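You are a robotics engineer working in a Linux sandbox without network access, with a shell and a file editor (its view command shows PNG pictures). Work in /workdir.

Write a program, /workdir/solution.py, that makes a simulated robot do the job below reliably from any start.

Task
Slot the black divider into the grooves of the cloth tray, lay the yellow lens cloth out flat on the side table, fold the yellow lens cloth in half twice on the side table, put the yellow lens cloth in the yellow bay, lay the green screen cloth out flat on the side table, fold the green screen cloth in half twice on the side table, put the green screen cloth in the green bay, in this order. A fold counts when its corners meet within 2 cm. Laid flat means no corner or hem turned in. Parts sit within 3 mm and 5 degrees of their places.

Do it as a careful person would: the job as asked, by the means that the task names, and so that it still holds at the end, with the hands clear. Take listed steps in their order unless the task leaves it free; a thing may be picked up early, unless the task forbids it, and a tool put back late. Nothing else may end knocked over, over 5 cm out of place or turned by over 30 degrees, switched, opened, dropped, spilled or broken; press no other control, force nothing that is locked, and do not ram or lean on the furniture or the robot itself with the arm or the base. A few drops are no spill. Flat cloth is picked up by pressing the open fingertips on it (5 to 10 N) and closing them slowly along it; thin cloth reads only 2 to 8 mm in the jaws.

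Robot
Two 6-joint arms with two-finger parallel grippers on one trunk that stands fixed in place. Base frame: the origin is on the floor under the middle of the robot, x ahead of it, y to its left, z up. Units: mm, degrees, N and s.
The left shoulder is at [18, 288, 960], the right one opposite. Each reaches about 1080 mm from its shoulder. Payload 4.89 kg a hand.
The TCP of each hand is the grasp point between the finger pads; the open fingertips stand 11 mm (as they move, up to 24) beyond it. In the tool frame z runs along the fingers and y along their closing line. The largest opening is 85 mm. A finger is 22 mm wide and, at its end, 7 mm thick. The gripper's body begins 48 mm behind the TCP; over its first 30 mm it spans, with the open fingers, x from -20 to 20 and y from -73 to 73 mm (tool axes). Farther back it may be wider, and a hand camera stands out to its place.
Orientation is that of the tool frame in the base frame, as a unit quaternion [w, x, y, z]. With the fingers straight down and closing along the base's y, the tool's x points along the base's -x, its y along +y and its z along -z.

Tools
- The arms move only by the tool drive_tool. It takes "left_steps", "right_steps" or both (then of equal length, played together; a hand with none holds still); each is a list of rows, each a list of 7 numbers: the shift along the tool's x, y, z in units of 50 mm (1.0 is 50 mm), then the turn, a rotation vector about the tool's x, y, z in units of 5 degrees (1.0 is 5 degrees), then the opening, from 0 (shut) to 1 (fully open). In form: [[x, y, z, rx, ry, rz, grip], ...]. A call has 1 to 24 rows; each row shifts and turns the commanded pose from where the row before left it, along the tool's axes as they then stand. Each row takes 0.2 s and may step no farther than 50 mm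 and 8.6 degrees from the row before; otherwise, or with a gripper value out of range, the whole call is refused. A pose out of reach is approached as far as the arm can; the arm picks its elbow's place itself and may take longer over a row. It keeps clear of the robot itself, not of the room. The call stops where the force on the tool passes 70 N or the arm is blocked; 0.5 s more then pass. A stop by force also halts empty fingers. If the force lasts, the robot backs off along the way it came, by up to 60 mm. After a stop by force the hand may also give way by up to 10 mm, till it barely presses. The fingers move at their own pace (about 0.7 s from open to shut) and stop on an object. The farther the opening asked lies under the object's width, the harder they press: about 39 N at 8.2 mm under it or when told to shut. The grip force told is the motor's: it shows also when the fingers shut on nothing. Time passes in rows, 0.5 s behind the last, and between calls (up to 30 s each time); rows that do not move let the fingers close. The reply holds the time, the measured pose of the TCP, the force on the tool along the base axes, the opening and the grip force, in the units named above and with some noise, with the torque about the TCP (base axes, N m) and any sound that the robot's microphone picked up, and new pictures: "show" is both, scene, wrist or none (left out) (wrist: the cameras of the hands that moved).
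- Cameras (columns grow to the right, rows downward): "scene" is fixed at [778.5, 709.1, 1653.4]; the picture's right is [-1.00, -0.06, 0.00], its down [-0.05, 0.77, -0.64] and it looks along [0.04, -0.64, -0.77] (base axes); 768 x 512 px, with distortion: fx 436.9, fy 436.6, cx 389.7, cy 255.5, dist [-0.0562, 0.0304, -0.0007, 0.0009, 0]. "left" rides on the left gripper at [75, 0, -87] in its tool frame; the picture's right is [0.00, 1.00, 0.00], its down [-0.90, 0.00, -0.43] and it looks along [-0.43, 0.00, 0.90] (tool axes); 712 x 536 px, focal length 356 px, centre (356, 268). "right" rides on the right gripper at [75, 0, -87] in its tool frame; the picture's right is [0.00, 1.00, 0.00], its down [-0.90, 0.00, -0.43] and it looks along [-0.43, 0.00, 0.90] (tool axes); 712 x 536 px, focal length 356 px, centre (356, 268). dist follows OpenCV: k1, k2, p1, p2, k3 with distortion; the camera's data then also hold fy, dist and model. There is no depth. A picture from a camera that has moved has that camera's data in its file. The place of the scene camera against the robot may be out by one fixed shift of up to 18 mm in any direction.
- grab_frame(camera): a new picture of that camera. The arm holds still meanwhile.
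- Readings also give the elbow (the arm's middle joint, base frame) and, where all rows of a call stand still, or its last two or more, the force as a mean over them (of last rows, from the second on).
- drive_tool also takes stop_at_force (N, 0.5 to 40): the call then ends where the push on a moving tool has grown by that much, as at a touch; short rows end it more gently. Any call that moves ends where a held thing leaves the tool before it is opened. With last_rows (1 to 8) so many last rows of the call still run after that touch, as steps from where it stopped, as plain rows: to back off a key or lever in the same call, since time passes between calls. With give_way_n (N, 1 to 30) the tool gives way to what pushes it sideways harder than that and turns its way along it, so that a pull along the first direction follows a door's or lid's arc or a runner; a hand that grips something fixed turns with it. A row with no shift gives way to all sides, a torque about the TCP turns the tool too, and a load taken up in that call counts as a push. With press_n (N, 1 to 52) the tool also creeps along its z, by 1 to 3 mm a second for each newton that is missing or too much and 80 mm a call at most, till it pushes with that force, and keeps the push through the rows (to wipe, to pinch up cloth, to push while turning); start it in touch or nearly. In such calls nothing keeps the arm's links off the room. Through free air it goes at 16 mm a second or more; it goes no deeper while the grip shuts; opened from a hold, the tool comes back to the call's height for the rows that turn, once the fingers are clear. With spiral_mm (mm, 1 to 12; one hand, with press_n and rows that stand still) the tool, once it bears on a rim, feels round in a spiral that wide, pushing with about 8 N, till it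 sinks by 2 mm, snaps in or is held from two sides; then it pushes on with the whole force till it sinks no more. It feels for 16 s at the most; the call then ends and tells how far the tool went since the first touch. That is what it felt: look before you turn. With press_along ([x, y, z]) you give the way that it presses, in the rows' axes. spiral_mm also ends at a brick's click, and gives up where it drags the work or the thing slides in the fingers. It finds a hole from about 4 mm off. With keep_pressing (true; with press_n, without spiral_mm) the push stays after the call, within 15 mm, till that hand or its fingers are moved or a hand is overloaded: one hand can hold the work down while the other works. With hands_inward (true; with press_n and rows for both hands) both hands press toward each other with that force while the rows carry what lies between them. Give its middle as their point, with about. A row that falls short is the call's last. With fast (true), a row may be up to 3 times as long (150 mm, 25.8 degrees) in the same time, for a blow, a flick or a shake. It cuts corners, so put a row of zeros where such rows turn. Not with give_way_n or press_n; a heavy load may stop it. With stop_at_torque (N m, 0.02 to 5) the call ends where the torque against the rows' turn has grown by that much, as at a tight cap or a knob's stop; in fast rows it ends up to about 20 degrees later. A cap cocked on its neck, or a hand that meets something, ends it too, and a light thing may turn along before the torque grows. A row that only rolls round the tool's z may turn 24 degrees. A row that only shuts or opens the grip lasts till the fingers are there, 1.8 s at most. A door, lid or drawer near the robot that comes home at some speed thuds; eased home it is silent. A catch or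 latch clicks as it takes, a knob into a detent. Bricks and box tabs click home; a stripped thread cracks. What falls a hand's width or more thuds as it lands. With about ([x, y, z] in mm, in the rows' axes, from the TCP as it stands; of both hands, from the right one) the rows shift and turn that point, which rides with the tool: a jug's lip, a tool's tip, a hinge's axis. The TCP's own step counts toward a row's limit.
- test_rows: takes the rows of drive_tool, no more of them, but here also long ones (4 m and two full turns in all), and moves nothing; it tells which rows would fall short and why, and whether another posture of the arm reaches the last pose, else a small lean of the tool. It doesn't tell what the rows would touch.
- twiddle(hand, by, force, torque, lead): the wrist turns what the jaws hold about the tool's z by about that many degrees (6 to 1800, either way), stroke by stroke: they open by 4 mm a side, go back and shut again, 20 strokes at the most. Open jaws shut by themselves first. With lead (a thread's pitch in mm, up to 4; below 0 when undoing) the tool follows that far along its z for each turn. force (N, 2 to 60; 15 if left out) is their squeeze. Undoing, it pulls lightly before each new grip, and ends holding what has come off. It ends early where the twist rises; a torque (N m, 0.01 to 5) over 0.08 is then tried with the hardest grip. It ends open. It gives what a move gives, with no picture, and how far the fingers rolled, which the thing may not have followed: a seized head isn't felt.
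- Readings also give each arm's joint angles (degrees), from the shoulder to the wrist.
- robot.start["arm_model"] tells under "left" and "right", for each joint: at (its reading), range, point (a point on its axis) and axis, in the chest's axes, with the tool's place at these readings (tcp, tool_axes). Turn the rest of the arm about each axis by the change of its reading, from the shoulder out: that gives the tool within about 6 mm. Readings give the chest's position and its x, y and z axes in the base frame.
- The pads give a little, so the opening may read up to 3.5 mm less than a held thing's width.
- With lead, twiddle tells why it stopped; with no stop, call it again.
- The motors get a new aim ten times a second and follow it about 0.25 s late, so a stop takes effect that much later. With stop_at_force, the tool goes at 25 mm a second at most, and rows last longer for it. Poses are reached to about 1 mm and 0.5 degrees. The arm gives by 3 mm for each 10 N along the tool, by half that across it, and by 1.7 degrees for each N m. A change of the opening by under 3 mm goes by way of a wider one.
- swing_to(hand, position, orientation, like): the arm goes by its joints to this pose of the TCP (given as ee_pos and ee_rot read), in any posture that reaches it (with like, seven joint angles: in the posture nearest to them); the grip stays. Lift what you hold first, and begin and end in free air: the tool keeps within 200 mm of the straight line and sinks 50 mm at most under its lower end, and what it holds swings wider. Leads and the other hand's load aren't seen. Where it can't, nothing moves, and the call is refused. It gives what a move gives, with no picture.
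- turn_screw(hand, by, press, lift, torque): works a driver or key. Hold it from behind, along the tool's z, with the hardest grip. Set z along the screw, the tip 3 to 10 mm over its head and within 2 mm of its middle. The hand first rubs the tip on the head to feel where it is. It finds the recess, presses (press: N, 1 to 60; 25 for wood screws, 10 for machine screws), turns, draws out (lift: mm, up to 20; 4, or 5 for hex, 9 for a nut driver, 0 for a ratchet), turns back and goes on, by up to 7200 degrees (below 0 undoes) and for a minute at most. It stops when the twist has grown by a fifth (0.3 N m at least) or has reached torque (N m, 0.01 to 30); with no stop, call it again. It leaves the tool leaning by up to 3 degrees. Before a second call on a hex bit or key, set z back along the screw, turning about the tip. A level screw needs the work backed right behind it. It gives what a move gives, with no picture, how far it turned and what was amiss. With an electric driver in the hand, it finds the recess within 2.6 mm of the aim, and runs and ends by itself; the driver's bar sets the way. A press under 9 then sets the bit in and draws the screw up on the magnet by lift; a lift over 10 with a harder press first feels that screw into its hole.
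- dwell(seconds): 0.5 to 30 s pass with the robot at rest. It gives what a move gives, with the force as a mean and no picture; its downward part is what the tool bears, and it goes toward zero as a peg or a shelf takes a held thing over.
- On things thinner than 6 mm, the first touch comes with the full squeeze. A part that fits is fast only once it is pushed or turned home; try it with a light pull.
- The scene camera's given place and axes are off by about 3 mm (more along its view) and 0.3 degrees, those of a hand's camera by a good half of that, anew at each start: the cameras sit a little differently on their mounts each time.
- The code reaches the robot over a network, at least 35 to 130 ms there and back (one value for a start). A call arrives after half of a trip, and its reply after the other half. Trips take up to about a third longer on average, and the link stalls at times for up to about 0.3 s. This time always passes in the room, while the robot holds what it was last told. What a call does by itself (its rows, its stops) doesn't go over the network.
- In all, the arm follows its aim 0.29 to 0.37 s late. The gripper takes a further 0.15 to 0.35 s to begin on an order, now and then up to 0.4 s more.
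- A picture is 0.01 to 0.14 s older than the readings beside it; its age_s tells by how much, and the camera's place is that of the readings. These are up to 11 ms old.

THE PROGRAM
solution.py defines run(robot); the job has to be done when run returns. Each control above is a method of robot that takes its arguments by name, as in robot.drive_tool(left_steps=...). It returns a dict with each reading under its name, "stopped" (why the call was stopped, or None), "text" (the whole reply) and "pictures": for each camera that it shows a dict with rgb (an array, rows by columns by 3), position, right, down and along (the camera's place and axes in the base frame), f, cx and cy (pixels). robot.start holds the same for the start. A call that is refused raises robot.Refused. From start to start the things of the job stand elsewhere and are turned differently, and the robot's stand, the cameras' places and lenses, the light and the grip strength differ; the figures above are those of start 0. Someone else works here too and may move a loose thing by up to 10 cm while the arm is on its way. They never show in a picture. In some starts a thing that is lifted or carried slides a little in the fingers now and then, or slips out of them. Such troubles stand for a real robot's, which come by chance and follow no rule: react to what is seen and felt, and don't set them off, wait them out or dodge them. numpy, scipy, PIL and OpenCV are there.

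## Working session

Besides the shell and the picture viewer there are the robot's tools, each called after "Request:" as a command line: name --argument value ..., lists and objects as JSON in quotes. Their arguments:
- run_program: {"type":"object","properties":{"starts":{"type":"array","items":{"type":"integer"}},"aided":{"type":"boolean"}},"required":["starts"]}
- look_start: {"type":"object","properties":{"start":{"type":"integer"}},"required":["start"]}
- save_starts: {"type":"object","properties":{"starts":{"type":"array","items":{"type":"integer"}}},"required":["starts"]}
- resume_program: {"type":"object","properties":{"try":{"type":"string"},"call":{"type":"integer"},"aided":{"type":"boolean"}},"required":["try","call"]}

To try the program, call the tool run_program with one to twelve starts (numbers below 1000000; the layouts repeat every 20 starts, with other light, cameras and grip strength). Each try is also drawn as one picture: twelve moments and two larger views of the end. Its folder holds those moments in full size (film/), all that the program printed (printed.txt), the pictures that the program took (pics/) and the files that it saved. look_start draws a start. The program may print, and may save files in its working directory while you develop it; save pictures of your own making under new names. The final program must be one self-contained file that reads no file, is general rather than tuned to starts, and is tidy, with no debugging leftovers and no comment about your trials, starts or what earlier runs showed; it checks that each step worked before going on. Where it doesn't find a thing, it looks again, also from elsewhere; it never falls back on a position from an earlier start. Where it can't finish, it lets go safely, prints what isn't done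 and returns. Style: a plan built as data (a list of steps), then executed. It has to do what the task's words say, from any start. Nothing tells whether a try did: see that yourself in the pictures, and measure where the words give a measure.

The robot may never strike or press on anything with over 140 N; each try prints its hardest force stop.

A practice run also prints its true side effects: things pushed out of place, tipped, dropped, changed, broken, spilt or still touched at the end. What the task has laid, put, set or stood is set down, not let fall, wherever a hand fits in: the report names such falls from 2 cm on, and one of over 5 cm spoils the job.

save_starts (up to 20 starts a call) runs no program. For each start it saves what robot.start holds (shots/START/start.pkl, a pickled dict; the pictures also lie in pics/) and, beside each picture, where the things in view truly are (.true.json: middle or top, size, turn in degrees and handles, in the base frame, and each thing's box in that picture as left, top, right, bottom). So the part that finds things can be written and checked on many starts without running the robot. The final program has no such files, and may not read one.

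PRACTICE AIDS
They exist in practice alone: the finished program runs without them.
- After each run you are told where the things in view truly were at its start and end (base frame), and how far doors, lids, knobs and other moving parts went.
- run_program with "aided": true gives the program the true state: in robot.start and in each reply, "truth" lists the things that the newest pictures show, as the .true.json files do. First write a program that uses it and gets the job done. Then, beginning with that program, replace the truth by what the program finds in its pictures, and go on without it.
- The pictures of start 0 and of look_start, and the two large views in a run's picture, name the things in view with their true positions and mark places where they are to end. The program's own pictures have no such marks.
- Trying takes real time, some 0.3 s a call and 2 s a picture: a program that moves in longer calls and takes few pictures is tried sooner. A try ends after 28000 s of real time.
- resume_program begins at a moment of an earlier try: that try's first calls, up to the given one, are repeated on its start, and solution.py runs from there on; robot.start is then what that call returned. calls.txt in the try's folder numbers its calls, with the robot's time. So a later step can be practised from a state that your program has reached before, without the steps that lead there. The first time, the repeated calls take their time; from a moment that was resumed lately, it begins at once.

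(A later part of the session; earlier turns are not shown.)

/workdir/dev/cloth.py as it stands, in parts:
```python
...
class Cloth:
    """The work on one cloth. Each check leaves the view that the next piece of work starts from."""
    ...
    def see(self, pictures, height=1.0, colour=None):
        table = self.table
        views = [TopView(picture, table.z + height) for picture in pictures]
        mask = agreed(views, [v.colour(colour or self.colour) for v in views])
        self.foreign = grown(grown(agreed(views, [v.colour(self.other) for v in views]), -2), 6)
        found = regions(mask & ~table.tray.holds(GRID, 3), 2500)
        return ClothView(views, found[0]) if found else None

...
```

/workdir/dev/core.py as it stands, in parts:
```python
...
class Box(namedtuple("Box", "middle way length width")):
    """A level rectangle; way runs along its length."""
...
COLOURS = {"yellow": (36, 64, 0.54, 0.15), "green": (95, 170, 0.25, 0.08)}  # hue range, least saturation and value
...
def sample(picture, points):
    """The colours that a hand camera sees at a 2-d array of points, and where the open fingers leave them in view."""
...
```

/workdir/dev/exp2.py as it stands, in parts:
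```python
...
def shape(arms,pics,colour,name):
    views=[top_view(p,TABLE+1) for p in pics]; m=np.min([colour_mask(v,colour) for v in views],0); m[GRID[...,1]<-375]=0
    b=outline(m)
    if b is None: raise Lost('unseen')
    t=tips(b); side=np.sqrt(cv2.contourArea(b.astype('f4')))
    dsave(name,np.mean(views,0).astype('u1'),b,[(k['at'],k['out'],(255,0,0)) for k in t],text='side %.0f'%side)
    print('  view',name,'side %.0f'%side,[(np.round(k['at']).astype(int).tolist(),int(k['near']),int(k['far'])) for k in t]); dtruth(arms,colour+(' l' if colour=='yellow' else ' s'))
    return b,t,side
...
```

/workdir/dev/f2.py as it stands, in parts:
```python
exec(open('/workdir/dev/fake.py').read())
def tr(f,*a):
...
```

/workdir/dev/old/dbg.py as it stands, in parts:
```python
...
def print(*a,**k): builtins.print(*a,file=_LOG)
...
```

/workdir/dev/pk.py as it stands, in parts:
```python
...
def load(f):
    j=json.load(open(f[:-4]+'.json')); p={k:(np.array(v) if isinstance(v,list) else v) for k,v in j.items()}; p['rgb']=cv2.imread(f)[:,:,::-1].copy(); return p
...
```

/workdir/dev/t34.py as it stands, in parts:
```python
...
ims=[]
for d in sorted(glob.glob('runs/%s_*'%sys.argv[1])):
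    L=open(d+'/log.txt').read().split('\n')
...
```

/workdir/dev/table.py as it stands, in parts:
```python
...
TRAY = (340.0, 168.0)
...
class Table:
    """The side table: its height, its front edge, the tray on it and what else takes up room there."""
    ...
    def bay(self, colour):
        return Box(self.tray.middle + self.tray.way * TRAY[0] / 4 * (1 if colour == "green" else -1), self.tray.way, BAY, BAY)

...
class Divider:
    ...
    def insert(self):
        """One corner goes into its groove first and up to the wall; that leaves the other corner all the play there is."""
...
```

Request:
run_program --starts '[880,881,882,883,884,885,886,887,888,889,890,891]' --aided false

```text
start 880: the program ran to its end; ended at 4707 s after 1758 calls; force stops 0; side effects: none; picture: runs/033_start880/film.png
truly, at the start (base frame, mm): black divider middle [698.0, -177.0, 767.0], turned -90.0 degrees; yellow lens cloth middle [875.0, 17.0, 759.0]; side table top [860.0, -35.0, 740.0], turned 0.0 degrees; yellow bay top [734.0, -455.0, 744.0], turned -90.0 degrees; green screen cloth middle [827.0, -300.0, 757.0]; green bay top [905.0, -455.0, 744.0], turned -90.0 degrees; divider stand middle [698.0, -176.0, 747.0], turned -90.0 degrees
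truly, at the end (base frame, mm): black divider middle [819.0, -459.0, 767.0], turned -90.0 degrees; yellow lens cloth middle [743.0, -449.0, 750.0]; side table top [860.0, -35.0, 740.0], turned 0.0 degrees; yellow bay top [734.0, -458.0, 744.0], turned -90.0 degrees; green screen cloth middle [901.0, -470.0, 750.0]; green bay top [905.0, -458.0, 744.0], turned -90.0 degrees; cloth tray middle [820.0, -458.0, 760.0], turned -90.0 degrees; divider stand middle [696.0, -176.0, 747.0], turned -91.0 degrees; microfibre cloth middle [861.0, 271.0, 743.0]
Done after 15 s: find the table and the tray.
Done after 82 s: slot the divider into the tray.
Done after 110 s: slide the divider's stand out of the way.
Done after 454 s: lay the yellow cloth out flat.
Done after 498 s: fold the yellow cloth in half.
Setback: the cloth hangs bunched.
Done after 888 s: lay the yellow cloth out flat.
Done after 931 s: fold the yellow cloth in half.
Done after 1029 s: lay the yellow cloth out flat.
Done after 1294 s: lay the yellow cloth out flat.
Done after 1338 s: fold the yellow cloth in half.
Setback: the pinch missed the cloth.
Done after 1528 s: lay the yellow cloth out flat.
Done after 1764 s: lay the yellow cloth out flat.
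Done after 1954 s: lay the yellow cloth out flat.
Done after 1997 s: fold the yellow cloth in half.
Done after 2020 s: fold the yellow cloth in half again.
Setback: the cloth hangs bunched.
Setback: the cloth hangs bunched.
Done after 2422 s: lay the yellow cloth out flat.
Done after 2466 s: fold the yellow cloth in half.
Done after 2488 s: fold the yellow cloth in half again.
Setback: the packet does not slide to the table's edge.
Setback: the grip was lost.
Done after 2927 s: lay the yellow cloth out flat.
Done after 2970 s: fold the yellow cloth in half.
Done after 3342 s: lay the yellow cloth out flat.
Done after 3386 s: fold the yellow cloth in half.
Done after 3409 s: fold the yellow cloth in half again.
Done after 3752 s: lay the yellow cloth out flat.
Done after 3795 s: fold the yellow cloth in half.
Done after 4113 s: lay the yellow cloth out flat.
Done after 4156 s: fold the yellow cloth in half.
Done after 4179 s: fold the yellow cloth in half again.
Done after 4235 s: put the yellow cloth in the yellow bay.
Done after 4320 s: lay the green cloth out flat.
Done after 4528 s: lay the green cloth out flat.
Done after 4572 s: fold the green cloth in half.
Done after 4613 s: fold the green cloth in half again.
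Done after 4676 s: put the green cloth in the green bay.
Done after 4703 s: slide the divider's stand back.
Done after 4707 s: take the hands clear.
All steps are done and checked.

start 881: the program ran to its end; ended at 1001 s after 403 calls; force stops 0; side effects: none; picture: runs/033_start881/film.png
truly, at the start (base frame, mm): black divider middle [661.0, -270.0, 767.0], turned -90.0 degrees; yellow lens cloth middle [875.0, 17.0, 759.0]; side table top [860.0, -35.0, 740.0], turned 0.0 degrees; yellow bay top [734.0, -455.0, 744.0], turned -90.0 degrees; green screen cloth middle [827.0, -300.0, 757.0]; green bay top [905.0, -455.0, 744.0], turned -90.0 degrees; divider stand middle [661.0, -269.0, 747.0], turned -90.0 degrees; cloth tray middle [820.0, -455.0, 760.0], turned -90.0 degrees
truly, at the end (base frame, mm): black divider middle [820.0, -458.0, 767.0], turned -90.0 degrees; yellow lens cloth middle [737.0, -460.0, 749.0]; side table top [860.0, -35.0, 740.0], turned 0.0 degrees; yellow bay top [735.0, -457.0, 744.0], turned -90.0 degrees; green screen cloth middle [913.0, -465.0, 750.0]; green bay top [906.0, -457.0, 744.0], turned -90.0 degrees; divider stand middle [663.0, -269.0, 747.0], turned -91.0 degrees; cloth tray middle [820.0, -457.0, 760.0], turned -90.0 degrees; microfibre cloth middle [861.0, 271.0, 743.0]
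Done after 14 s: find the table and the tray.
Done after 78 s: slot the divider into the tray.
Done after 98 s: slide the divider's stand out of the way.
Done after 180 s: lay the yellow cloth out flat.
Done after 292 s: lay the yellow cloth out flat.
Done after 335 s: fold the yellow cloth in half.
Done after 372 s: fold the yellow cloth in half again.
Done after 420 s: put the yellow cloth in the yellow bay.
Done after 502 s: lay the green cloth out flat.
Done after 544 s: fold the green cloth in half.
Done after 845 s: lay the green cloth out flat.
Done after 888 s: fold the green cloth in half.
Done after 909 s: fold the green cloth in half again.
Done after 977 s: put the green cloth in the green bay.
Done after 998 s: slide the divider's stand back.
Done after 1001 s: take the hands clear.
All steps are done and checked.

start 882: the program ran to its end; ended at 1474 s after 572 calls; force stops 0; side effects: none; picture: runs/033_start882/film.png
truly, at the start (base frame, mm): black divider middle [659.0, -268.0, 767.0], turned -87.0 degrees; yellow lens cloth middle [875.0, 17.0, 759.0]; side table top [860.0, -35.0, 740.0], turned 0.0 degrees; yellow bay top [734.0, -455.0, 744.0], turned -90.0 degrees; green screen cloth middle [827.0, -300.0, 757.0]; green bay top [905.0, -455.0, 744.0], turned -90.0 degrees; divider stand middle [659.0, -267.0, 747.0], turned -87.0 degrees; cloth tray middle [820.0, -455.0, 760.0], turned -90.0 degrees
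truly, at the end (base frame, mm): black divider middle [819.0, -458.0, 767.0], turned -90.0 degrees; yellow lens cloth middle [737.0, -454.0, 749.0]; side table top [860.0, -35.0, 740.0], turned 0.0 degrees; yellow bay top [734.0, -457.0, 744.0], turned -90.0 degrees; green screen cloth middle [906.0, -458.0, 750.0]; green bay top [905.0, -457.0, 744.0], turned -90.0 degrees; divider stand middle [656.0, -266.0, 747.0], turned -86.0 degrees; cloth tray middle [819.0, -457.0, 760.0], turned -90.0 degrees; microfibre cloth middle [861.0, 271.0, 743.0]
Done after 14 s: find the table and the tray.
Done after 80 s: slot the divider into the tray.
Done after 100 s: slide the divider's stand out of the way.
Done after 220 s: lay the yellow cloth out flat.
Done after 262 s: fold the yellow cloth in half.
Done after 284 s: fold the yellow cloth in half again.
Done after 335 s: put the yellow cloth in the yellow bay.
Done after 431 s: lay the green cloth out flat.
Done after 628 s: lay the green cloth out flat.
Done after 671 s: fold the green cloth in half.
Done after 778 s: lay the green cloth out flat.
Done after 820 s: fold the green cloth in half.
Done after 1331 s: lay the green cloth out flat.
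Done after 1373 s: fold the green cloth in half.
Done after 1395 s: fold the green cloth in half again.
Done after 1450 s: put the green cloth in the green bay.
Done after 1470 s: slide the divider's stand back.
Done after 1474 s: take the hands clear.
All steps are done and checked.

start 883: the program ran to its end; ended at 1581 s after 621 calls; force stops 0; side effects: none; picture: runs/033_start883/film.png
truly, at the start (base frame, mm): black divider middle [667.0, -257.0, 767.0], turned -94.0 degrees; yellow lens cloth middle [875.0, 17.0, 759.0]; side table top [860.0, -35.0, 740.0], turned 0.0 degrees; yellow bay top [734.0, -455.0, 744.0], turned -90.0 degrees; green screen cloth middle [827.0, -300.0, 757.0]; green bay top [905.0, -455.0, 744.0], turned -90.0 degrees; cloth tray middle [820.0, -455.0, 760.0], turned -90.0 degrees; divider stand middle [667.0, -256.0, 747.0], turned -94.0 degrees
truly, at the end (base frame, mm): black divider middle [821.0, -459.0, 767.0], turned -90.0 degrees; yellow lens cloth middle [739.0, -454.0, 750.0]; side table top [860.0, -35.0, 740.0], turned 0.0 degrees; yellow bay top [735.0, -459.0, 744.0], turned -90.0 degrees; green screen cloth middle [896.0, -475.0, 754.0]; green bay top [906.0, -458.0, 744.0], turned -90.0 degrees; divider stand middle [667.0, -255.0, 747.0], turned -93.0 degrees; cloth tray middle [820.0, -458.0, 760.0], turned -90.0 degrees; microfibre cloth middle [861.0, 271.0, 743.0]
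Done after 14 s: find the table and the tray.
Done after 80 s: slot the divider into the tray.
Done after 99 s: slide the divider's stand out of the way.
Setback: the grip was lost.
Setback: the grip was lost.
Setback: the pinch missed the cloth.
Done after 228 s: lay the yellow cloth out flat.
Done after 270 s: fold the yellow cloth in half.
Done after 301 s: fold the yellow cloth in half again.
Done after 949 s: lay the yellow cloth out flat.
Done after 990 s: fold the yellow cloth in half.
Done after 1012 s: fold the yellow cloth in half again.
Done after 1063 s: put the yellow cloth in the yellow bay.
Done after 1442 s: lay the green cloth out flat.
Done after 1485 s: fold the green cloth in half.
Done after 1506 s: fold the green cloth in half again.
Done after 1557 s: put the green cloth in the green bay.
Done after 1577 s: slide the divider's stand back.
Done after 1581 s: take the hands clear.
All steps are done and checked.

start 884: the program ran to its end; ended at 682 s after 263 calls; force stops 0; side effects: none; picture: runs/033_start884/film.png
truly, at the start (base frame, mm): black divider middle [689.0, -163.0, 767.0], turned -108.0 degrees; yellow lens cloth middle [875.0, 17.0, 759.0]; side table top [860.0, -35.0, 740.0], turned 0.0 degrees; yellow bay top [734.0, -455.0, 744.0], turned -90.0 degrees; green screen cloth middle [827.0, -300.0, 757.0]; green bay top [905.0, -455.0, 744.0], turned -90.0 degrees; divider stand middle [689.0, -161.0, 747.0], turned -108.0 degrees
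truly, at the end (base frame, mm): black divider middle [820.0, -459.0, 767.0], turned -90.0 degrees; yellow lens cloth middle [749.0, -462.0, 749.0]; side table top [860.0, -35.0, 740.0], turned 0.0 degrees; yellow bay top [734.0, -459.0, 744.0], turned -90.0 degrees; green screen cloth middle [907.0, -463.0, 750.0]; green bay top [905.0, -459.0, 744.0], turned -90.0 degrees; cloth tray middle [820.0, -459.0, 760.0], turned -90.0 degrees; microfibre cloth middle [861.0, 271.0, 743.0]; divider stand middle [693.0, -163.0, 747.0], turned -108.0 degrees
Done after 14 s: find the table and the tray.
Done after 81 s: slot the divider into the tray.
Done after 100 s: slide the divider's stand out of the way.
Done after 196 s: lay the yellow cloth out flat.
Done after 239 s: fold the yellow cloth in half.
Done after 262 s: fold the yellow cloth in half again.
Done after 323 s: put the yellow cloth in the yellow bay.
Setback: the grip was lost.
Done after 540 s: lay the green cloth out flat.
Done after 583 s: fold the green cloth in half.
Done after 606 s: fold the green cloth in half again.
Done after 658 s: put the green cloth in the green bay.
Done after 678 s: slide the divider's stand back.
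Done after 682 s: take the hands clear.
All steps are done and checked.

start 885: the program ran to its end; ended at 602 s after 239 calls; force stops 0; side effects: none; picture: runs/033_start885/film.png
truly, at the start (base frame, mm): black divider middle [731.0, -179.0, 767.0], turned -122.0 degrees; yellow lens cloth middle [875.0, 17.0, 759.0]; side table top [860.0, -35.0, 740.0], turned 0.0 degrees; yellow bay top [734.0, -455.0, 744.0], turned -90.0 degrees; green screen cloth middle [827.0, -300.0, 757.0]; green bay top [905.0, -455.0, 744.0], turned -90.0 degrees; divider stand middle [732.0, -178.0, 747.0], turned -122.0 degrees; cloth tray middle [820.0, -455.0, 760.0], turned -90.0 degrees
truly, at the end (base frame, mm): black divider middle [819.0, -457.0, 767.0], turned -90.0 degrees; yellow lens cloth middle [747.0, -453.0, 750.0]; side table top [860.0, -35.0, 740.0], turned 0.0 degrees; yellow bay top [734.0, -456.0, 744.0], turned -90.0 degrees; green screen cloth middle [914.0, -457.0, 750.0]; green bay top [905.0, -456.0, 744.0], turned -90.0 degrees; cloth tray middle [820.0, -456.0, 760.0], turned -90.0 degrees; microfibre cloth middle [861.0, 271.0, 743.0]; divider stand middle [726.0, -179.0, 747.0], turned -122.0 degrees
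Done after 14 s: find the table and the tray.
Done after 81 s: slot the divider into the tray.
Done after 102 s: slide the divider's stand out of the way.
Done after 204 s: lay the yellow cloth out flat.
Done after 248 s: fold the yellow cloth in half.
Done after 270 s: fold the yellow cloth in half again.
Done after 322 s: put the yellow cloth in the yellow bay.
Done after 410 s: lay the green cloth out flat.
Done after 453 s: fold the green cloth in half.
Done after 475 s: fold the green cloth in half again.
Setback: the packet does not slide to the table's edge.
Done after 576 s: put the green cloth in the green bay.
Done after 598 s: slide the divider's stand back.
Done after 602 s: take the hands clear.
All steps are done and checked.

start 886: the program ran to its end; ended at 5004 s after 1895 calls; force stops 0; side effects: none; picture: runs/033_start886/film.png
truly, at the start (base frame, mm): black divider middle [679.0, -207.0, 767.0], turned -89.0 degrees; yellow lens cloth middle [875.0, 17.0, 759.0]; side table top [860.0, -35.0, 740.0], turned 0.0 degrees; yellow bay top [734.0, -455.0, 744.0], turned -90.0 degrees; green screen cloth middle [827.0, -300.0, 757.0]; green bay top [905.0, -455.0, 744.0], turned -90.0 degrees; divider stand middle [679.0, -205.0, 747.0], turned -89.0 degrees
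truly, at the end (base frame, mm): black divider middle [821.0, -458.0, 767.0], turned -90.0 degrees; yellow lens cloth middle [731.0, -460.0, 752.0]; side table top [860.0, -35.0, 740.0], turned 0.0 degrees; yellow bay top [735.0, -458.0, 744.0], turned -90.0 degrees; green screen cloth middle [913.0, -463.0, 751.0]; green bay top [906.0, -457.0, 744.0], turned -90.0 degrees; divider stand middle [678.0, -205.0, 747.0], turned -89.0 degrees; cloth tray middle [820.0, -458.0, 760.0], turned -90.0 degrees; microfibre cloth middle [861.0, 271.0, 743.0]
Done after 14 s: find the table and the tray.
Done after 83 s: slot the divider into the tray.
Done after 101 s: slide the divider's stand out of the way.
Setback: the pinch missed the cloth.
Setback: the cloth hangs bunched.
Done after 296 s: lay the yellow cloth out flat.
Done after 339 s: fold the yellow cloth in half.
Setback: the pinch missed the cloth.
Setback: the cloth hangs bunched.
Setback: no two neighbouring corners were found.
Done after 1149 s: lay the yellow cloth out flat.
Done after 1239 s: lay the yellow cloth out flat.
Done after 1421 s: lay the yellow cloth out flat.
Done after 1562 s: lay the yellow cloth out flat.
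Done after 1761 s: lay the yellow cloth out flat.
Done after 2011 s: lay the yellow cloth out flat.
Done after 2055 s: fold the yellow cloth in half.
Done after 2412 s: lay the yellow cloth out flat.
Done after 2455 s: fold the yellow cloth in half.
Setback: the cloth hangs bunched.
Done after 2698 s: lay the yellow cloth out flat.
Setback: the pinch missed the cloth.
Done after 3042 s: lay the yellow cloth out flat.
Done after 3086 s: fold the yellow cloth in half.
Done after 3108 s: fold the yellow cloth in half again.
Setback: the cloth hangs bunched.
Done after 3749 s: lay the yellow cloth out flat.
Setback: a corner is barely held.
Done after 3788 s: lay the yellow cloth out flat.
Done after 3889 s: lay the yellow cloth out flat.
Done after 3932 s: fold the yellow cloth in half.
Done after 3955 s: fold the yellow cloth in half again.
Done after 4008 s: put the yellow cloth in the yellow bay.
Setback: the grip was lost.
Done after 4248 s: lay the green cloth out flat.
Done after 4680 s: lay the green cloth out flat.
Done after 4724 s: fold the green cloth in half.
Done after 4851 s: lay the green cloth out flat.
Done after 4895 s: fold the green cloth in half.
Done after 4918 s: fold the green cloth in half again.
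Done after 4980 s: put the green cloth in the green bay.
Done after 5000 s: slide the divider's stand back.
Done after 5004 s: take the hands clear.
All steps are done and checked.

start 887: the program ran to its end; ended at 1430 s after 554 calls; force stops 0; side effects: none; picture: runs/033_start887/film.png
truly, at the start (base frame, mm): black divider middle [673.0, -267.0, 767.0], turned -85.0 degrees; yellow lens cloth middle [875.0, 17.0, 759.0]; side table top [860.0, -35.0, 740.0], turned 0.0 degrees; yellow bay top [734.0, -455.0, 744.0], turned -90.0 degrees; green screen cloth middle [827.0, -300.0, 757.0]; green bay top [905.0, -455.0, 744.0], turned -90.0 degrees; divider stand middle [673.0, -266.0, 747.0], turned -85.0 degrees; cloth tray middle [820.0, -455.0, 760.0], turned -90.0 degrees
truly, at the end (base frame, mm): black divider middle [820.0, -456.0, 767.0], turned -90.0 degrees; yellow lens cloth middle [744.0, -449.0, 750.0]; side table top [860.0, -35.0, 740.0], turned 0.0 degrees; yellow bay top [734.0, -455.0, 744.0], turned -90.0 degrees; green screen cloth middle [912.0, -462.0, 749.0]; green bay top [905.0, -456.0, 744.0], turned -90.0 degrees; divider stand middle [671.0, -265.0, 747.0], turned -85.0 degrees; cloth tray middle [820.0, -455.0, 760.0], turned -90.0 degrees; microfibre cloth middle [861.0, 271.0, 743.0]
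Done after 14 s: find the table and the tray.
Done after 82 s: slot the divider into the tray.
Done after 102 s: slide the divider's stand out of the way.
Done after 246 s: lay the yellow cloth out flat.
Done after 274 s: fold the yellow cloth in half.
Setback: the cloth hangs bunched.
Done after 707 s: lay the yellow cloth out flat.
Done after 1014 s: lay the yellow cloth out flat.
Done after 1057 s: fold the yellow cloth in half.
Done after 1079 s: fold the yellow cloth in half again.
Done after 1132 s: put the yellow cloth in the yellow bay.
Done after 1281 s: lay the green cloth out flat.
Done after 1323 s: fold the green cloth in half.
Done after 1345 s: fold the green cloth in half again.
Done after 1406 s: put the green cloth in the green bay.
Done after 1426 s: slide the divider's stand back.
Done after 1430 s: take the hands clear.
All steps are done and checked.

start 888: the program ran to its end; ended at 1180 s after 468 calls; force stops 0; side effects: none; picture: runs/033_start888/film.png
truly, at the start (base frame, mm): black divider middle [708.0, -196.0, 767.0], turned -113.0 degrees; yellow lens cloth middle [875.0, 17.0, 759.0]; side table top [860.0, -35.0, 740.0], turned 0.0 degrees; yellow bay top [734.0, -455.0, 744.0], turned -90.0 degrees; green screen cloth middle [827.0, -300.0, 757.0]; green bay top [905.0, -455.0, 744.0], turned -90.0 degrees; cloth tray middle [820.0, -455.0, 760.0], turned -90.0 degrees; divider stand middle [708.0, -195.0, 747.0], turned -113.0 degrees
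truly, at the end (base frame, mm): black divider middle [820.0, -458.0, 767.0], turned -90.0 degrees; yellow lens cloth middle [739.0, -457.0, 750.0]; side table top [860.0, -35.0, 740.0], turned 0.0 degrees; yellow bay top [735.0, -457.0, 744.0], turned -90.0 degrees; green screen cloth middle [912.0, -460.0, 750.0]; green bay top [906.0, -457.0, 744.0], turned -90.0 degrees; cloth tray middle [820.0, -457.0, 760.0], turned -90.0 degrees; divider stand middle [711.0, -200.0, 747.0], turned -113.0 degrees; microfibre cloth middle [861.0, 271.0, 743.0]
Done after 14 s: find the table and the tray.
Done after 80 s: slot the divider into the tray.
Done after 100 s: slide the divider's stand out of the way.
Done after 391 s: lay the yellow cloth out flat.
Setback: the pinch missed the cloth.
Done after 467 s: lay the yellow cloth out flat.
Setback: the pinch missed the cloth.
Done after 809 s: lay the yellow cloth out flat.
Done after 852 s: fold the yellow cloth in half.
Done after 874 s: fold the yellow cloth in half again.
Done after 924 s: put the yellow cloth in the yellow bay.
Setback: the pinch missed the cloth.
Done after 1032 s: lay the green cloth out flat.
Done after 1075 s: fold the green cloth in half.
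Done after 1097 s: fold the green cloth in half again.
Done after 1156 s: put the green cloth in the green bay.
Done after 1176 s: slide the divider's stand back.
Done after 1180 s: take the hands clear.
All steps are done and checked.

start 889: the program ran to its end; ended at 3987 s after 1561 calls; force stops 0; side effects: none; picture: runs/033_start889/film.png
truly, at the start (base frame, mm): black divider middle [724.0, -210.0, 767.0], turned -92.0 degrees; yellow lens cloth middle [875.0, 17.0, 759.0]; side table top [860.0, -35.0, 740.0], turned 0.0 degrees; yellow bay top [734.0, -455.0, 744.0], turned -90.0 degrees; green screen cloth middle [827.0, -300.0, 757.0]; green bay top [905.0, -455.0, 744.0], turned -90.0 degrees; cloth tray middle [820.0, -455.0, 760.0], turned -90.0 degrees; divider stand middle [724.0, -209.0, 747.0], turned -92.0 degrees
truly, at the end (base frame, mm): black divider middle [820.0, -458.0, 767.0], turned -90.0 degrees; yellow lens cloth middle [740.0, -456.0, 749.0]; side table top [860.0, -35.0, 740.0], turned 0.0 degrees; yellow bay top [735.0, -457.0, 744.0], turned -90.0 degrees; green screen cloth middle [911.0, -459.0, 750.0]; green bay top [906.0, -457.0, 744.0], turned -90.0 degrees; cloth tray middle [820.0, -457.0, 760.0], turned -90.0 degrees; divider stand middle [727.0, -208.0, 747.0], turned -91.0 degrees; microfibre cloth middle [862.0, 271.0, 743.0]
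Done after 14 s: find the table and the tray.
Done after 80 s: slot the divider into the tray.
Done after 99 s: slide the divider's stand out of the way.
Done after 192 s: lay the yellow cloth out flat.
Setback: the pinch missed the cloth.
Done after 439 s: lay the yellow cloth out flat.
Done after 483 s: fold the yellow cloth in half.
Done after 624 s: lay the yellow cloth out flat.
Done after 666 s: fold the yellow cloth in half.
Setback: the pinch missed the cloth.
Setback: the grip was lost.
Done after 1158 s: lay the yellow cloth out flat.
Done after 1458 s: lay the yellow cloth out flat.
Done after 1500 s: fold the yellow cloth in half.
Done after 1523 s: fold the yellow cloth in half again.
Done after 1574 s: put the yellow cloth in the yellow bay.
Done after 1672 s: lay the green cloth out flat.
Done after 1715 s: fold the green cloth in half.
Done after 2354 s: lay the green cloth out flat.
Done after 2397 s: fold the green cloth in half.
Setback: the pinch missed the cloth.
Setback: the grip was lost.
Done after 2796 s: lay the green cloth out flat.
Setback: the pinch missed the cloth.
Done after 2977 s: lay the green cloth out flat.
Done after 3165 s: lay the green cloth out flat.
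Setback: the cloth hangs bunched.
Setback: no two neighbouring corners were found.
Setback: the grip was lost.
Done after 3820 s: lay the green cloth out flat.
Done after 3863 s: fold the green cloth in half.
Done after 3896 s: fold the green cloth in half again.
Done after 3964 s: put the green cloth in the green bay.
Done after 3984 s: slide the divider's stand back.
Done after 3987 s: take the hands clear.
All steps are done and checked.

start 890: the program ran to its end; ended at 3787 s after 1465 calls; force stops 0; side effects: none; picture: runs/033_start890/film.png
truly, at the start (base frame, mm): black divider middle [709.0, -214.0, 767.0], turned -89.0 degrees; yellow lens cloth middle [875.0, 17.0, 759.0]; side table top [860.0, -35.0, 740.0], turned 0.0 degrees; yellow bay top [734.0, -455.0, 744.0], turned -90.0 degrees; green screen cloth middle [827.0, -300.0, 757.0]; green bay top [905.0, -455.0, 744.0], turned -90.0 degrees; divider stand middle [709.0, -213.0, 747.0], turned -89.0 degrees; cloth tray middle [820.0, -455.0, 760.0], turned -90.0 degrees; microfibre cloth middle [861.0, 271.0, 743.0]
truly, at the end (base frame, mm): black divider middle [821.0, -460.0, 767.0], turned -90.0 degrees; yellow lens cloth middle [735.0, -459.0, 751.0]; side table top [860.0, -35.0, 740.0], turned 0.0 degrees; yellow bay top [735.0, -459.0, 744.0], turned -90.0 degrees; green screen cloth middle [899.0, -474.0, 753.0]; green bay top [906.0, -459.0, 744.0], turned -90.0 degrees; cloth tray middle [820.0, -459.0, 760.0], turned -90.0 degrees; divider stand middle [708.0, -212.0, 747.0], turned -89.0 degrees; microfibre cloth middle [861.0, 271.0, 743.0]
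Done after 14 s: find the table and the tray.
Done after 81 s: slot the divider into the tray.
Done after 100 s: slide the divider's stand out of the way.
Done after 361 s: lay the yellow cloth out flat.
Done after 404 s: fold the yellow cloth in half.
Done after 426 s: fold the yellow cloth in half again.
Done after 905 s: lay the yellow cloth out flat.
Done after 948 s: fold the yellow cloth in half.
Done after 970 s: fold the yellow cloth in half again.
Done after 1031 s: put the yellow cloth in the yellow bay.
Done after 1259 s: lay the green cloth out flat.
Done after 1303 s: fold the green cloth in half.
Done after 1454 s: lay the green cloth out flat.
Done after 1497 s: fold the green cloth in half.
Setback: no two neighbouring corners were found.
Done after 2194 s: lay the green cloth out flat.
Setback: no two neighbouring corners were found.
Setback: no two neighbouring corners were found.
Setback: the grip was lost.
Done after 3090 s: lay the green cloth out flat.
Setback: the pinch missed the cloth.
Setback: no two neighbouring corners were found.
Done after 3643 s: lay the green cloth out flat.
Done after 3686 s: fold the green cloth in half.
Done after 3708 s: fold the green cloth in half again.
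Done after 3763 s: put the green cloth in the green bay.
Done after 3783 s: slide the divider's stand back.
Done after 3786 s: take the hands clear.
All steps are done and checked.

start 891: the program ran to its end; ended at 2143 s after 825 calls; force stops 1, the hardest at 70 N; side effects: none; picture: runs/033_start891/film.png
truly, at the start (base frame, mm): black divider middle [666.0, -176.0, 767.0], turned -88.0 degrees; yellow lens cloth middle [875.0, 17.0, 759.0]; side table top [860.0, -35.0, 740.0], turned 0.0 degrees; yellow bay top [734.0, -455.0, 744.0], turned -90.0 degrees; green screen cloth middle [827.0, -300.0, 757.0]; green bay top [905.0, -455.0, 744.0], turned -90.0 degrees; divider stand middle [666.0, -174.0, 747.0], turned -88.0 degrees; cloth tray middle [820.0, -455.0, 760.0], turned -90.0 degrees; microfibre cloth middle [861.0, 271.0, 743.0]
truly, at the end (base frame, mm): black divider middle [820.0, -457.0, 767.0], turned -90.0 degrees; yellow lens cloth middle [742.0, -459.0, 750.0]; side table top [860.0, -35.0, 740.0], turned 0.0 degrees; yellow bay top [734.0, -456.0, 744.0], turned -90.0 degrees; green screen cloth middle [914.0, -456.0, 749.0]; green bay top [905.0, -456.0, 744.0], turned -90.0 degrees; cloth tray middle [820.0, -456.0, 760.0], turned -90.0 degrees; divider stand middle [666.0, -176.0, 747.0], turned -88.0 degrees; microfibre cloth middle [861.0, 271.0, 743.0]
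Done after 14 s: find the table and the tray.
Done after 82 s: slot the divider into the tray.
Done after 100 s: slide the divider's stand out of the way.
Done after 394 s: lay the yellow cloth out flat.
Done after 558 s: lay the yellow cloth out flat.
Done after 767 s: lay the yellow cloth out flat.
Done after 810 s: fold the yellow cloth in half.
Done after 949 s: lay the yellow cloth out flat.
Setback: an arm was stopped: stopped in row 6 (left hand): the force on the tool passed its limit at 70 N (the readings are from after the stop); the commanded pose is now the measured one.
Done after 1241 s: lay the yellow cloth out flat.
Done after 1284 s: fold the yellow cloth in half.
Done after 1326 s: fold the yellow cloth in half again.
Done after 1404 s: put the yellow cloth in the yellow bay.
Done after 1548 s: lay the green cloth out flat.
Done after 1698 s: lay the green cloth out flat.
Done after 1877 s: lay the green cloth out flat.
Done after 1987 s: lay the green cloth out flat.
Done after 2029 s: fold the green cloth in half.
Done after 2061 s: fold the green cloth in half again.
Done after 2120 s: put the green cloth in the green bay.
Done after 2140 s: slide the divider's stand back.
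Done after 2143 s: take the hands clear.
All steps are done and checked.
```

```bash
cd /workdir; cp solution.py dev/old/solution_033.py; ls runs/033_start885 runs/033_start885/film; ls runs/033_start885/pics | wc -l; ls runs/033_start885/pics | tail -30; cat dev/pk.py | head -30; cat /tmp/bv.py; tail -40 runs/033_start885/calls.txt | cut -c1-200
```

```text
runs/033_start885:
calls.txt
film
film.png
pics
printed.txt
solution.py

runs/033_start885/film:
00_0s.png
01_26s.png
02_58s.png
03_85s.png
04_108s.png
05_137s.png
06_183s.png
07_229s.png
08_292s.png
09_367s.png
10_485s.png
11_602s.png
160
241_right.json
241_right.png
246_right.json
246_right.png
252_right.json
252_right.png
253_right.json
253_right.png
254_right.json
254_right.png
255_right.json
255_right.png
256_right.json
256_right.png
263_left.json
263_left.png
268_left.json
268_left.png
268_right.json
268_right.png
274_right.json
274_right.png
275_left.json
275_left.png
275_right.json
275_right.png
283_left.json
283_left.png
284_left.json
284_left.png
import sys,glob,json; sys.path.insert(0,'.')
import solution; from solution import *
def load(f):
    j=json.load(open(f[:-4]+'.json')); p={k:(np.array(v) if isinstance(v,list) else v) for k,v in j.items()}; p['rgb']=cv2.imread(f)[:,:,::-1].copy(); return p
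if __name__=='__main__':
    T=[]
    for d in sys.argv[1:]:
        fs=sorted(glob.glob('runs/%s/pics/*_left.png'%d)); fs=[f for f in fs if glob.glob(f.replace('left','right')) and load(f)['position'][2]>1200][:3]
        t=Table(None); t.z=740.
        for f in fs:
            ps=[load(f),load(f.replace('left','right'))]
            if not hasattr(t,'taken'): t.chart(ps)
            else: t.note([TopView(p,t.z) for p in ps])
            im=TopView(ps[0],t.z).rgb.copy(); im[t.taken]=im[t.taken]//2+np.array([120,0,0],np.uint8); im[~t.top]//=2; im[t.cloths]=im[t.cloths]//2+np.array([0,0,120],np.uint8)
            print(d,f[-14:],t.clear_place(62,200,t.spot+385)); T.append(im[80:400,500:1250][::-1,::-1,::-1])
    T+=[T[0]*0]*(len(T)%2); cv2.imwrite('/tmp/a.png',np.vstack([np.hstack(T[i:i+2]) for i in range(0,len(T),2)]))
import sys,glob,pickle; sys.path.insert(0,'/workdir')
import solution
from solution import *
solution.dbay=lambda *a:None; solution.say=lambda *a:0
T=[]
for f in sorted(glob.glob('runs/032_*/v*_bay.pkl')):
    d=pickle.load(open(f,'rb')); col=d['colour']
    t=Table(None); t.tray=Box(*d['tray']); t.z=d['z']; t.over_tray=lambda:d['after']
    c=Cloth(t,col); c.bare=d['bare']
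    if not c.is_stowed(): continue
    bay=t.bay(col); s=np.arange(-92,92,0.5)
    P=np.stack(np.meshgrid(bay.middle[0]-s,bay.middle[1]-s,indexing='ij'),-1)
    im=sample(d['after'],np.dstack([P,np.full(P.shape[:2],t.z+10)]))[0].astype(np.float32)
    im=np.clip((im-im[100:260,100:260].mean((0,1)))*2.2+im[100:260,100:260].mean((0,1)),0,255).astype(np.uint8)[:,:,::-1].copy()
    cv2.putText(im,f[14:17]+'/'+f.split('/')[-1][1:3],(2,12),0,.45,(0,0,255),1); cv2.line(im,(5,360),(45,360),(0,0,255),2); T.append(im)
c=5
while len(T)%c: T.append(T[0]*0)
cv2.imwrite('/tmp/bay.png',np.vstack([np.hstack(T[i:i+c]) for i in range(0,len(T),c)]))
200 500.8 s drive_tool
201 502.3 s drive_tool
202 503.8 s drive_tool
203 506.0 s drive_tool
204 508.4 s drive_tool
205 509.6 s drive_tool
206 510.9 s drive_tool
207 512.4 s drive_tool
208 514.5 s drive_tool
209 518.0 s drive_tool
210 521.5 s drive_tool
211 523.1 s drive_tool
212 526.5 s drive_tool
213 530.0 s drive_tool
214 531.9 s drive_tool
215 533.8 s drive_tool
216 541.1 s drive_tool
217 544.2 s drive_tool
218 547.6 s drive_tool
219 551.4 s drive_tool
220 557.5 s drive_tool
221 558.8 s drive_tool
222 562.2 s drive_tool
223 565.5 s drive_tool
224 568.1 s drive_tool
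225 569.4 s drive_tool
226 572.5 s drive_tool
227 574.1 s drive_tool
228 576.4 s drive_tool
229 580.0 s drive_tool
230 581.8 s drive_tool
231 583.3 s drive_tool
232 585.0 s drive_tool
233 590.6 s drive_tool
234 592.3 s drive_tool
235 594.2 s drive_tool
236 595.5 s drive_tool
237 597.0 s drive_tool
238 598.3 s drive_tool
239 602.3 s drive_tool
```

View /workdir/runs/033_start883/film.png

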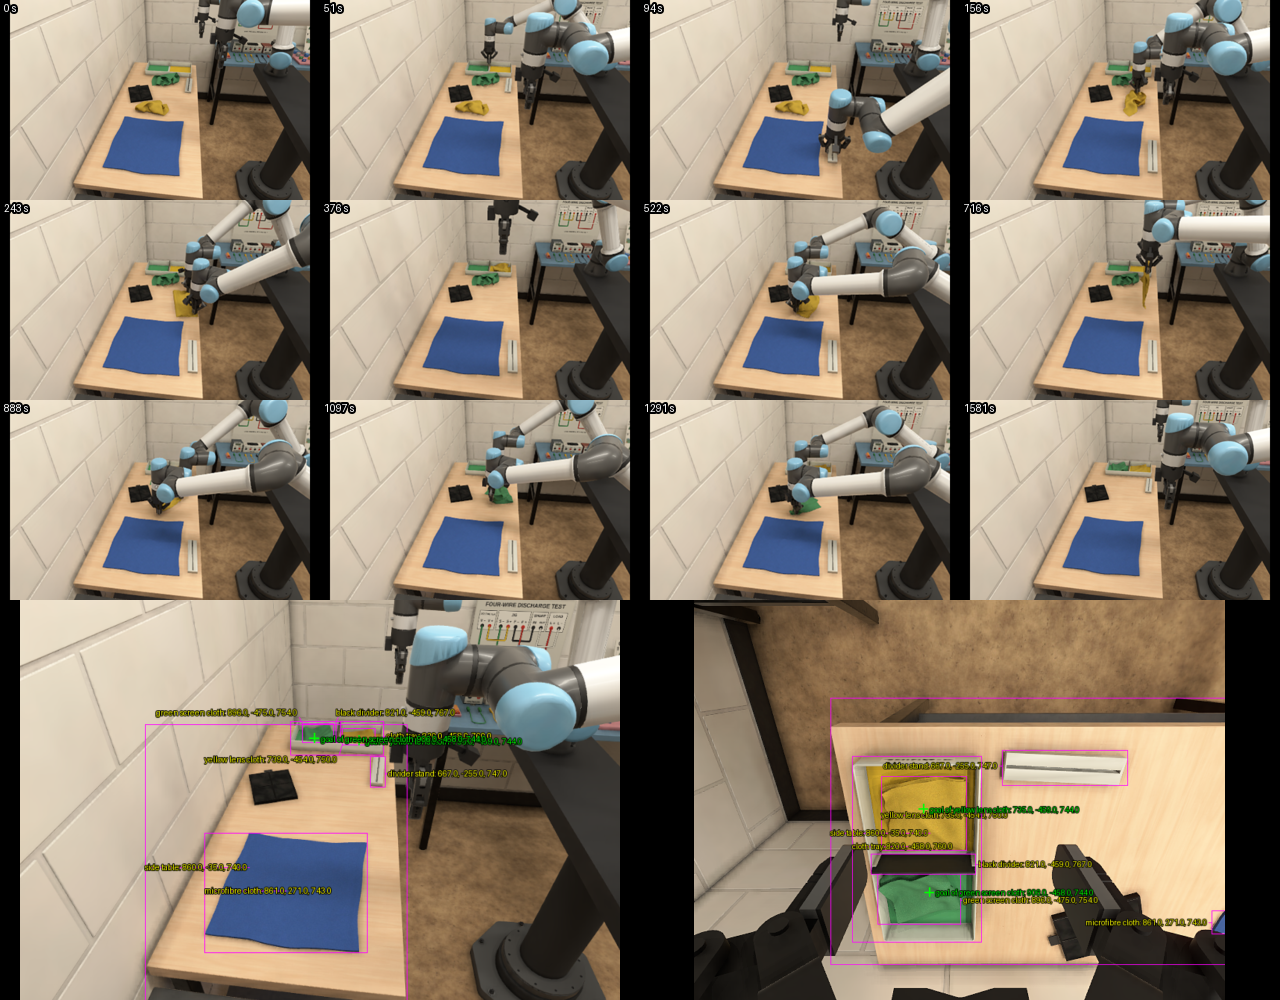

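```bash
cd /workdir; cat runs/033_start885/pics/274_right.json; python - <<'E'
import sys,glob; sys.path.insert(0,'dev')
from pk import *
for f in sorted(glob.glob('runs/033_start885/pics/*.png')):
    j=json.load(open(f[:-4]+'.json')); print(f.split('/')[-1],np.round(j['position']).astype(int).tolist(),end=' | ')
E
```

```text
{"position": [818.7, -506.6, 1015.8], "right": [-1.0, 0.0056, 0.0017], "down": [0.0058, 0.9039, 0.4277], "along": [0.0008, 0.4277, -0.904], "f": 355.9, "cx": 356.0, "cy": 268.0, "age_s": 0.093}000_left.png [480, 78, 1137] | 000_right.png [437, -369, 1081] | 000_scene.png [710, -803, 1614] | 001_left.png [615, 190, 1242] | 001_right.png [614, -190, 1239] | 009_right.png [820, -412, 1016] | 012_right.png [819, -506, 1015] | 014_left.png [615, 191, 1241] | 014_right.png [615, -189, 1240] | 015_left.png [544, 278, 1112] | 015_right.png [693, -252, 1000] | 017_right.png [691, -246, 1000] | 023_right.png [818, -505, 1016] | 025_right.png [733, -456, 940] | 039_right.png [820, -504, 1016] | 050_left.png [765, -112, 999] | 050_right.png [546, -405, 1112] | 061_left.png [647, 397, 1001] | 063_left.png [676, 48, 1160] | 063_right.png [676, -171, 1161] | 073_right.png [659, -122, 1080] | 087_left.png [678, 47, 1161] | 087_right.png [676, -173, 1161] | 100_left.png [677, 47, 1162] | 100_right.png [676, -174, 1161] | 106_left.png [676, 48, 1161] | 106_right.png [676, -171, 1160] | 112_left.png [676, 47, 1161] | 112_right.png [676, -173, 1159] | 118_left.png [726, 77, 901] | 118_right.png [748, -241, 901] | 124_left.png [677, 48, 1162] | 124_right.png [677, -172, 1160] | 130_left.png [677, 48, 1161] | 130_right.png [676, -173, 1160] | 132_left.png [545, 277, 1110] | 132_right.png [633, -63, 1010] | 142_right.png [634, -122, 1011] | 143_right.png [635, -123, 1010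] | 144_right.png [818, -508, 1016] | 150_right.png [579, -149, 1080] | 157_left.png [662, 220, 1082] | 163_left.png [545, 278, 1110] | 163_right.png [819, -506, 1016] | 164_right.png [818, -508, 1015] | 165_left.png [676, 47, 1161] | 165_right.png [676, -172, 1160] | 166_left.png [665, -94, 1152] | 166_right.png [676, -323, 1160] | 174_left.png [657, -3, 1080] | 188_right.png [659, -122, 1080] | 200_left.png [676, 47, 1161] | 200_right.png [675, -172, 1160] | 206_left.png [720, 83, 901] | 206_right.png [715, -234, 900] | 211_left.png [678, 47, 1161] | 211_right.png [676, -173, 1160] | 217_left.png [675, 48, 1161] | 217_right.png [676, -172, 1159] | 218_left.png [544, 277, 1111] | 218_right.png [634, -63, 1010] | 228_right.png [634, -121, 1009] | 229_right.png [634, -122, 1010] | 230_right.png [820, -507, 1014] | 236_right.png [579, -159, 1080] | 241_right.png [578, -158, 1081] | 246_right.png [578, -156, 1080] | 252_right.png [578, -157, 1079] | 253_right.png [817, -507, 1015] | 254_right.png [634, -121, 1010] | 255_right.png [584, -156, 1070] | 256_right.png [817, -509, 1015] | 263_left.png [665, 221, 1082] | 268_left.png [546, 278, 1112] | 268_right.png [819, -506, 1016] | 274_right.png [819, -507, 1016] | 275_left.png [643, 398, 1001] | 275_right.png [544, -402, 1109] | 283_left.png [764, -111, 1000] | 284_left.png [760, -112, 1001] | 
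```

```bash
cd /workdir; cat > dev/ver.py <<'E'
import sys,glob,os; sys.path.insert(0,'/workdir/dev'); os.chdir('/workdir')
from pk import *
batch=sys.argv[1]
def top(p,mid,half,z,res):
    sx=np.arange(-half[0],half[0],res); sy=np.arange(-half[1],half[1],res)
    P=np.stack(np.meshgrid(mid[0]-sx,mid[1]-sy,indexing='ij'),-1)
    im,seen=sample(p,np.dstack([P,np.full(P.shape[:2],z)])); return im.astype(np.float32),seen
def fin(im,label,res,gain=2.0):
    h,w=im.shape[:2]; m=im[h//3:2*h//3,w//3:2*w//3].mean((0,1))
    im=np.clip((im-m)*gain+m*min(1.6,170/m.max()),0,255).astype(np.uint8)[:,:,::-1].copy()
    cv2.putText(im,label,(2,14),0,.5,(0,0,255),2); cv2.line(im,(5,h-6),(5+int(20/res),h-6),(0,0,255),3); return im
def sheet(T,c,name):
    T=T+[T[0]*0]*(-len(T)%c); cv2.imwrite(name,np.vstack([np.hstack(T[i:i+c]) for i in range(0,len(T),c)]))
S={k:[] for k in 'flat half quarter yellow green'.split()}
for d in sorted(glob.glob('runs/%s_*'%batch)):
    fs=sorted(glob.glob(d+'/pics/*_right.png'),key=lambda f:int(f.split('/')[-1].split('_')[0]))
    pos=[np.array(json.load(open(f[:-4]+'.json'))['position']) for f in fs]
    t=Table(None); t.z=740.; t.edge=610.; t.tray=Box(np.array([820.,-458]),np.array([1.,0]),*TRAY)
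    tray=[f for f,p in zip(fs,pos) if abs(p[0]-819)<15 and abs(p[1]+507)<15 and abs(p[2]-1015)<10]
    p=load(tray[-1])
    for col in COLOURS: S[col].append(fin(top(p,t.bay(col).middle,(96,96),751,0.4)[0],d[-3:]+' '+tray[-1].split('/')[-1][:-10],0.4))
    for col in COLOURS:
        c=Cloth(t,col)
        def has(f,z,least):
            v=c.see([load(f)],z); return v if v and v.side>least and abs(v.middle[1]+90)<90 and v.middle[0]<760 else None
        mid=next(k for k in range(len(fs)-1,0,-1) if abs(pos[k][2]-901)<8 and (lambda v:v and v.side>200)(c.see([load(fs[k-1].replace('right','left')),load(fs[k-1])]) if os.path.exists(fs[k-1].replace('right','left')) else None))
        ps=[load(fs[mid-1].replace('right','left')),load(fs[mid-1])]; v=c.see(ps)
        (a,sa),(b,sb)=(top(p,v.middle,(145,145),741,1.0) for p in ps)
        S['flat'].append(fin((a*sa[...,None]+b*sb[...,None])/np.maximum(sa*1+sb,1)[...,None],d[-3:],1.0,1.5))
        print(d[-3:],col,'flat',v.lengths.round(),v.missing.round(),round(v.stray),end=' ')
        end=next(k for k in range(mid,len(fs)) if fs[k] in tray)
        ins=[k for k in range(mid,end) if abs(pos[k][2]-1010)<8 or abs(pos[k][2]-1070)<4]
        hs=[k for k in ins if has(fs[k],3.5,150)]; qs=[k for k in ins if k>hs[-1]]
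        v=c.see([load(fs[hs[-1]])],3.5); print('half',v.lengths.round(),v.missing.round(),end=' ')
        S['half'].append(fin(top(load(fs[hs[-1]]),v.middle,(78,145),743.5,0.6)[0],d[-3:],0.6))
        v=c.see([load(fs[qs[-1]])],7); print('quarter',v.lengths.round(),v.missing.round())
        S['quarter'].append(fin(top(load(fs[qs[-1]]),v.middle,(80,80),747,0.4)[0],d[-3:],0.4))
sheet(S['flat'],6,'/tmp/v_flat.png'); sheet(S['half'][:12],3,'/tmp/v_half0.png'); sheet(S['quarter'][:12],4,'/tmp/v_quarter0.png')
if len(S['half'])>12: sheet(S['half'][12:],3,'/tmp/v_half1.png'); sheet(S['quarter'][12:],4,'/tmp/v_quarter1.png')
for col in COLOURS:
    sheet(S[col][:6],3,'/tmp/v_%s0.png'%col)
    if len(S[col])>6: sheet(S[col][6:],3,'/tmp/v_%s1.png'%col)
E
time python dev/ver.py 033
```

```text
880 yellow flat [242. 236. 240. 240.] [5. 5. 5. 5.] 4 half [122. 250. 119. 244.] [1. 0. 0. 3.] quarter [118. 126. 125. 122.] [4. 2. 2. 2.]
880 green flat [241. 237. 238. 237.] [2. 2. 4. 2.] 3 half [119. 245. 119. 245.] [2. 0. 4. 0.] quarter [123. 124. 122. 125.] [8. 1. 1. 1.]
881 yellow flat [239. 238. 243. 244.] [5. 5. 6. 5.] 4 half [118. 243. 122. 246.] [1. 4. 4. 8.] quarter [122. 122. 119. 122.] [4. 2. 1. 3.]
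881 green flat [233. 234. 242. 236.] [2. 0. 4. 3.] 5 half [123. 237. 116. 243.] [1. 1. 0. 1.] quarter [122. 118. 120. 123.] [4. 1. 2. 3.]
882 yellow flat [238. 241. 243. 238.] [4. 5. 3. 2.] 3 half [119. 244. 123. 250.] [3. 1. 4. 6.] quarter [118. 129. 123. 126.] [5. 0. 3. 1.]
882 green flat [242. 237. 240. 242.] [3. 7. 4. 7.] 5 half [117. 246. 120. 242.] [3. 1. 5. 1.] quarter [118. 120. 119. 123.] [2. 2. 0. 1.]
883 yellow flat [242. 232. 241. 242.] [4. 4. 3. 2.] 3 half [124. 248. 118. 248.] [0. 1. 1. 0.] quarter [120. 129. 124. 119.] [7. 3. 2. 2.]
883 green flat [244. 242. 243. 242.] [7. 3. 4. 4.] 4 half [120. 244. 123. 252.] [0. 5. 0. 9.] quarter [121. 119. 121. 126.] [7. 1. 2. 6.]
884 yellow flat [235. 239. 242. 242.] [1. 0. 4. 4.] 4 half [123. 251. 122. 235.] [1. 4. 4. 1.] quarter [123. 123. 121. 120.] [6. 1. 3. 4.]
884 green flat [239. 240. 243. 239.] [6. 1. 3. 1.] 6 half [116. 245. 120. 241.] [1. 3. 0. 0.] quarter [117. 120. 117. 122.] [3. 3. 1. 1.]
885 yellow flat [237. 236. 241. 242.] [3. 2. 6. 3.] 5 half [125. 252. 122. 249.] [1. 0. 0. 5.] quarter [124. 125. 123. 126.] [2. 2. 3. 6.]
885 green flat [245. 236. 238. 237.] [5. 3. 5. 3.] 3 half [125. 247. 125. 247.] [9. 0. 1. 3.] quarter [121. 122. 126. 124.] [8. 1. 4. 4.]
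886 yellow flat [241. 241. 237. 242.] [2. 5. 5. 5.] 6 half [118. 247. 124. 247.] [0. 2. 4. 5.] quarter [127. 124. 120. 122.] [3. 6. 1. 2.]
886 green flat [235. 240. 245. 247.] [2. 3. 6. 5.] 4 half [120. 248. 122. 249.] [0. 1. 1. 2.] quarter [122. 124. 119. 125.] [5. 3. 2. 1.]
887 yellow flat [241. 239. 247. 239.] [0. 7. 3. 6.] 5 half [124. 248. 123. 252.] [3. 1. 0. 3.] quarter [124. 127. 123. 125.] [0. 0. 2. 3.]
887 green flat [241. 242. 242. 240.] [2. 4. 3. 4.] 3 half [118. 245. 119. 250.] [3. 0. 1. 0.] quarter [117. 123. 123. 121.] [1. 1. 1. 1.]
888 yellow flat [244. 242. 243. 238.] [6. 1. 7. 4.] 6 half [121. 252. 120. 247.] [1. 1. 0. 2.] quarter [119. 129. 123. 126.] [3. 2. 2. 0.]
888 green flat [240. 234. 239. 239.] [5. 1. 6. 3.] 6 half [119. 247. 123. 242.] [1. 3. 4. 0.] quarter [117. 119. 123. 125.] [4. 3. 1. 3.]
889 yellow flat [243. 234. 241. 241.] [4. 3. 2. 4.] 3 half [119. 247. 122. 245.] [3. 0. 3. 0.] quarter [123. 123. 119. 123.] [3. 1. 1. 1.]
889 green flat [243. 229. 232. 236.] [4. 7. 1. 8.] 6 half [116. 247. 122. 246.] [1. 2. 2. 1.] quarter [124. 128. 121. 125.] [1. 6. 2. 2.]
890 yellow flat [243. 243. 243. 240.] [3. 1. 5. 4.] 4 half [120. 243. 119. 246.] [3. 1. 1. 1.] quarter [119. 121. 122. 124.] [3. 0. 2. 2.]
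890 green flat [239. 237. 234. 238.] [2. 6. 4. 4.] 4 half [124. 241. 115. 244.] [1. 2. 1. 1.] quarter [120. 124. 120. 124.] [9. 1. 2. 3.]
891 yellow flat [238. 236. 245. 244.] [5. 0. 3. 5.] 4 half [125. 251. 125. 245.] [1. 2. 1. 2.] quarter [123. 124. 124. 127.] [7. 6. 2. 4.]
891 green flat [242. 243. 240. 240.] [6. 5. 2. 5.] 4 half [121. 247. 122. 248.] [1. 0. 2. 3.] quarter [122. 125. 128. 122.] [3. 2. 2. 2.]
real	0m21.355s
user	0m19.366s
sys	0m1.803s
```

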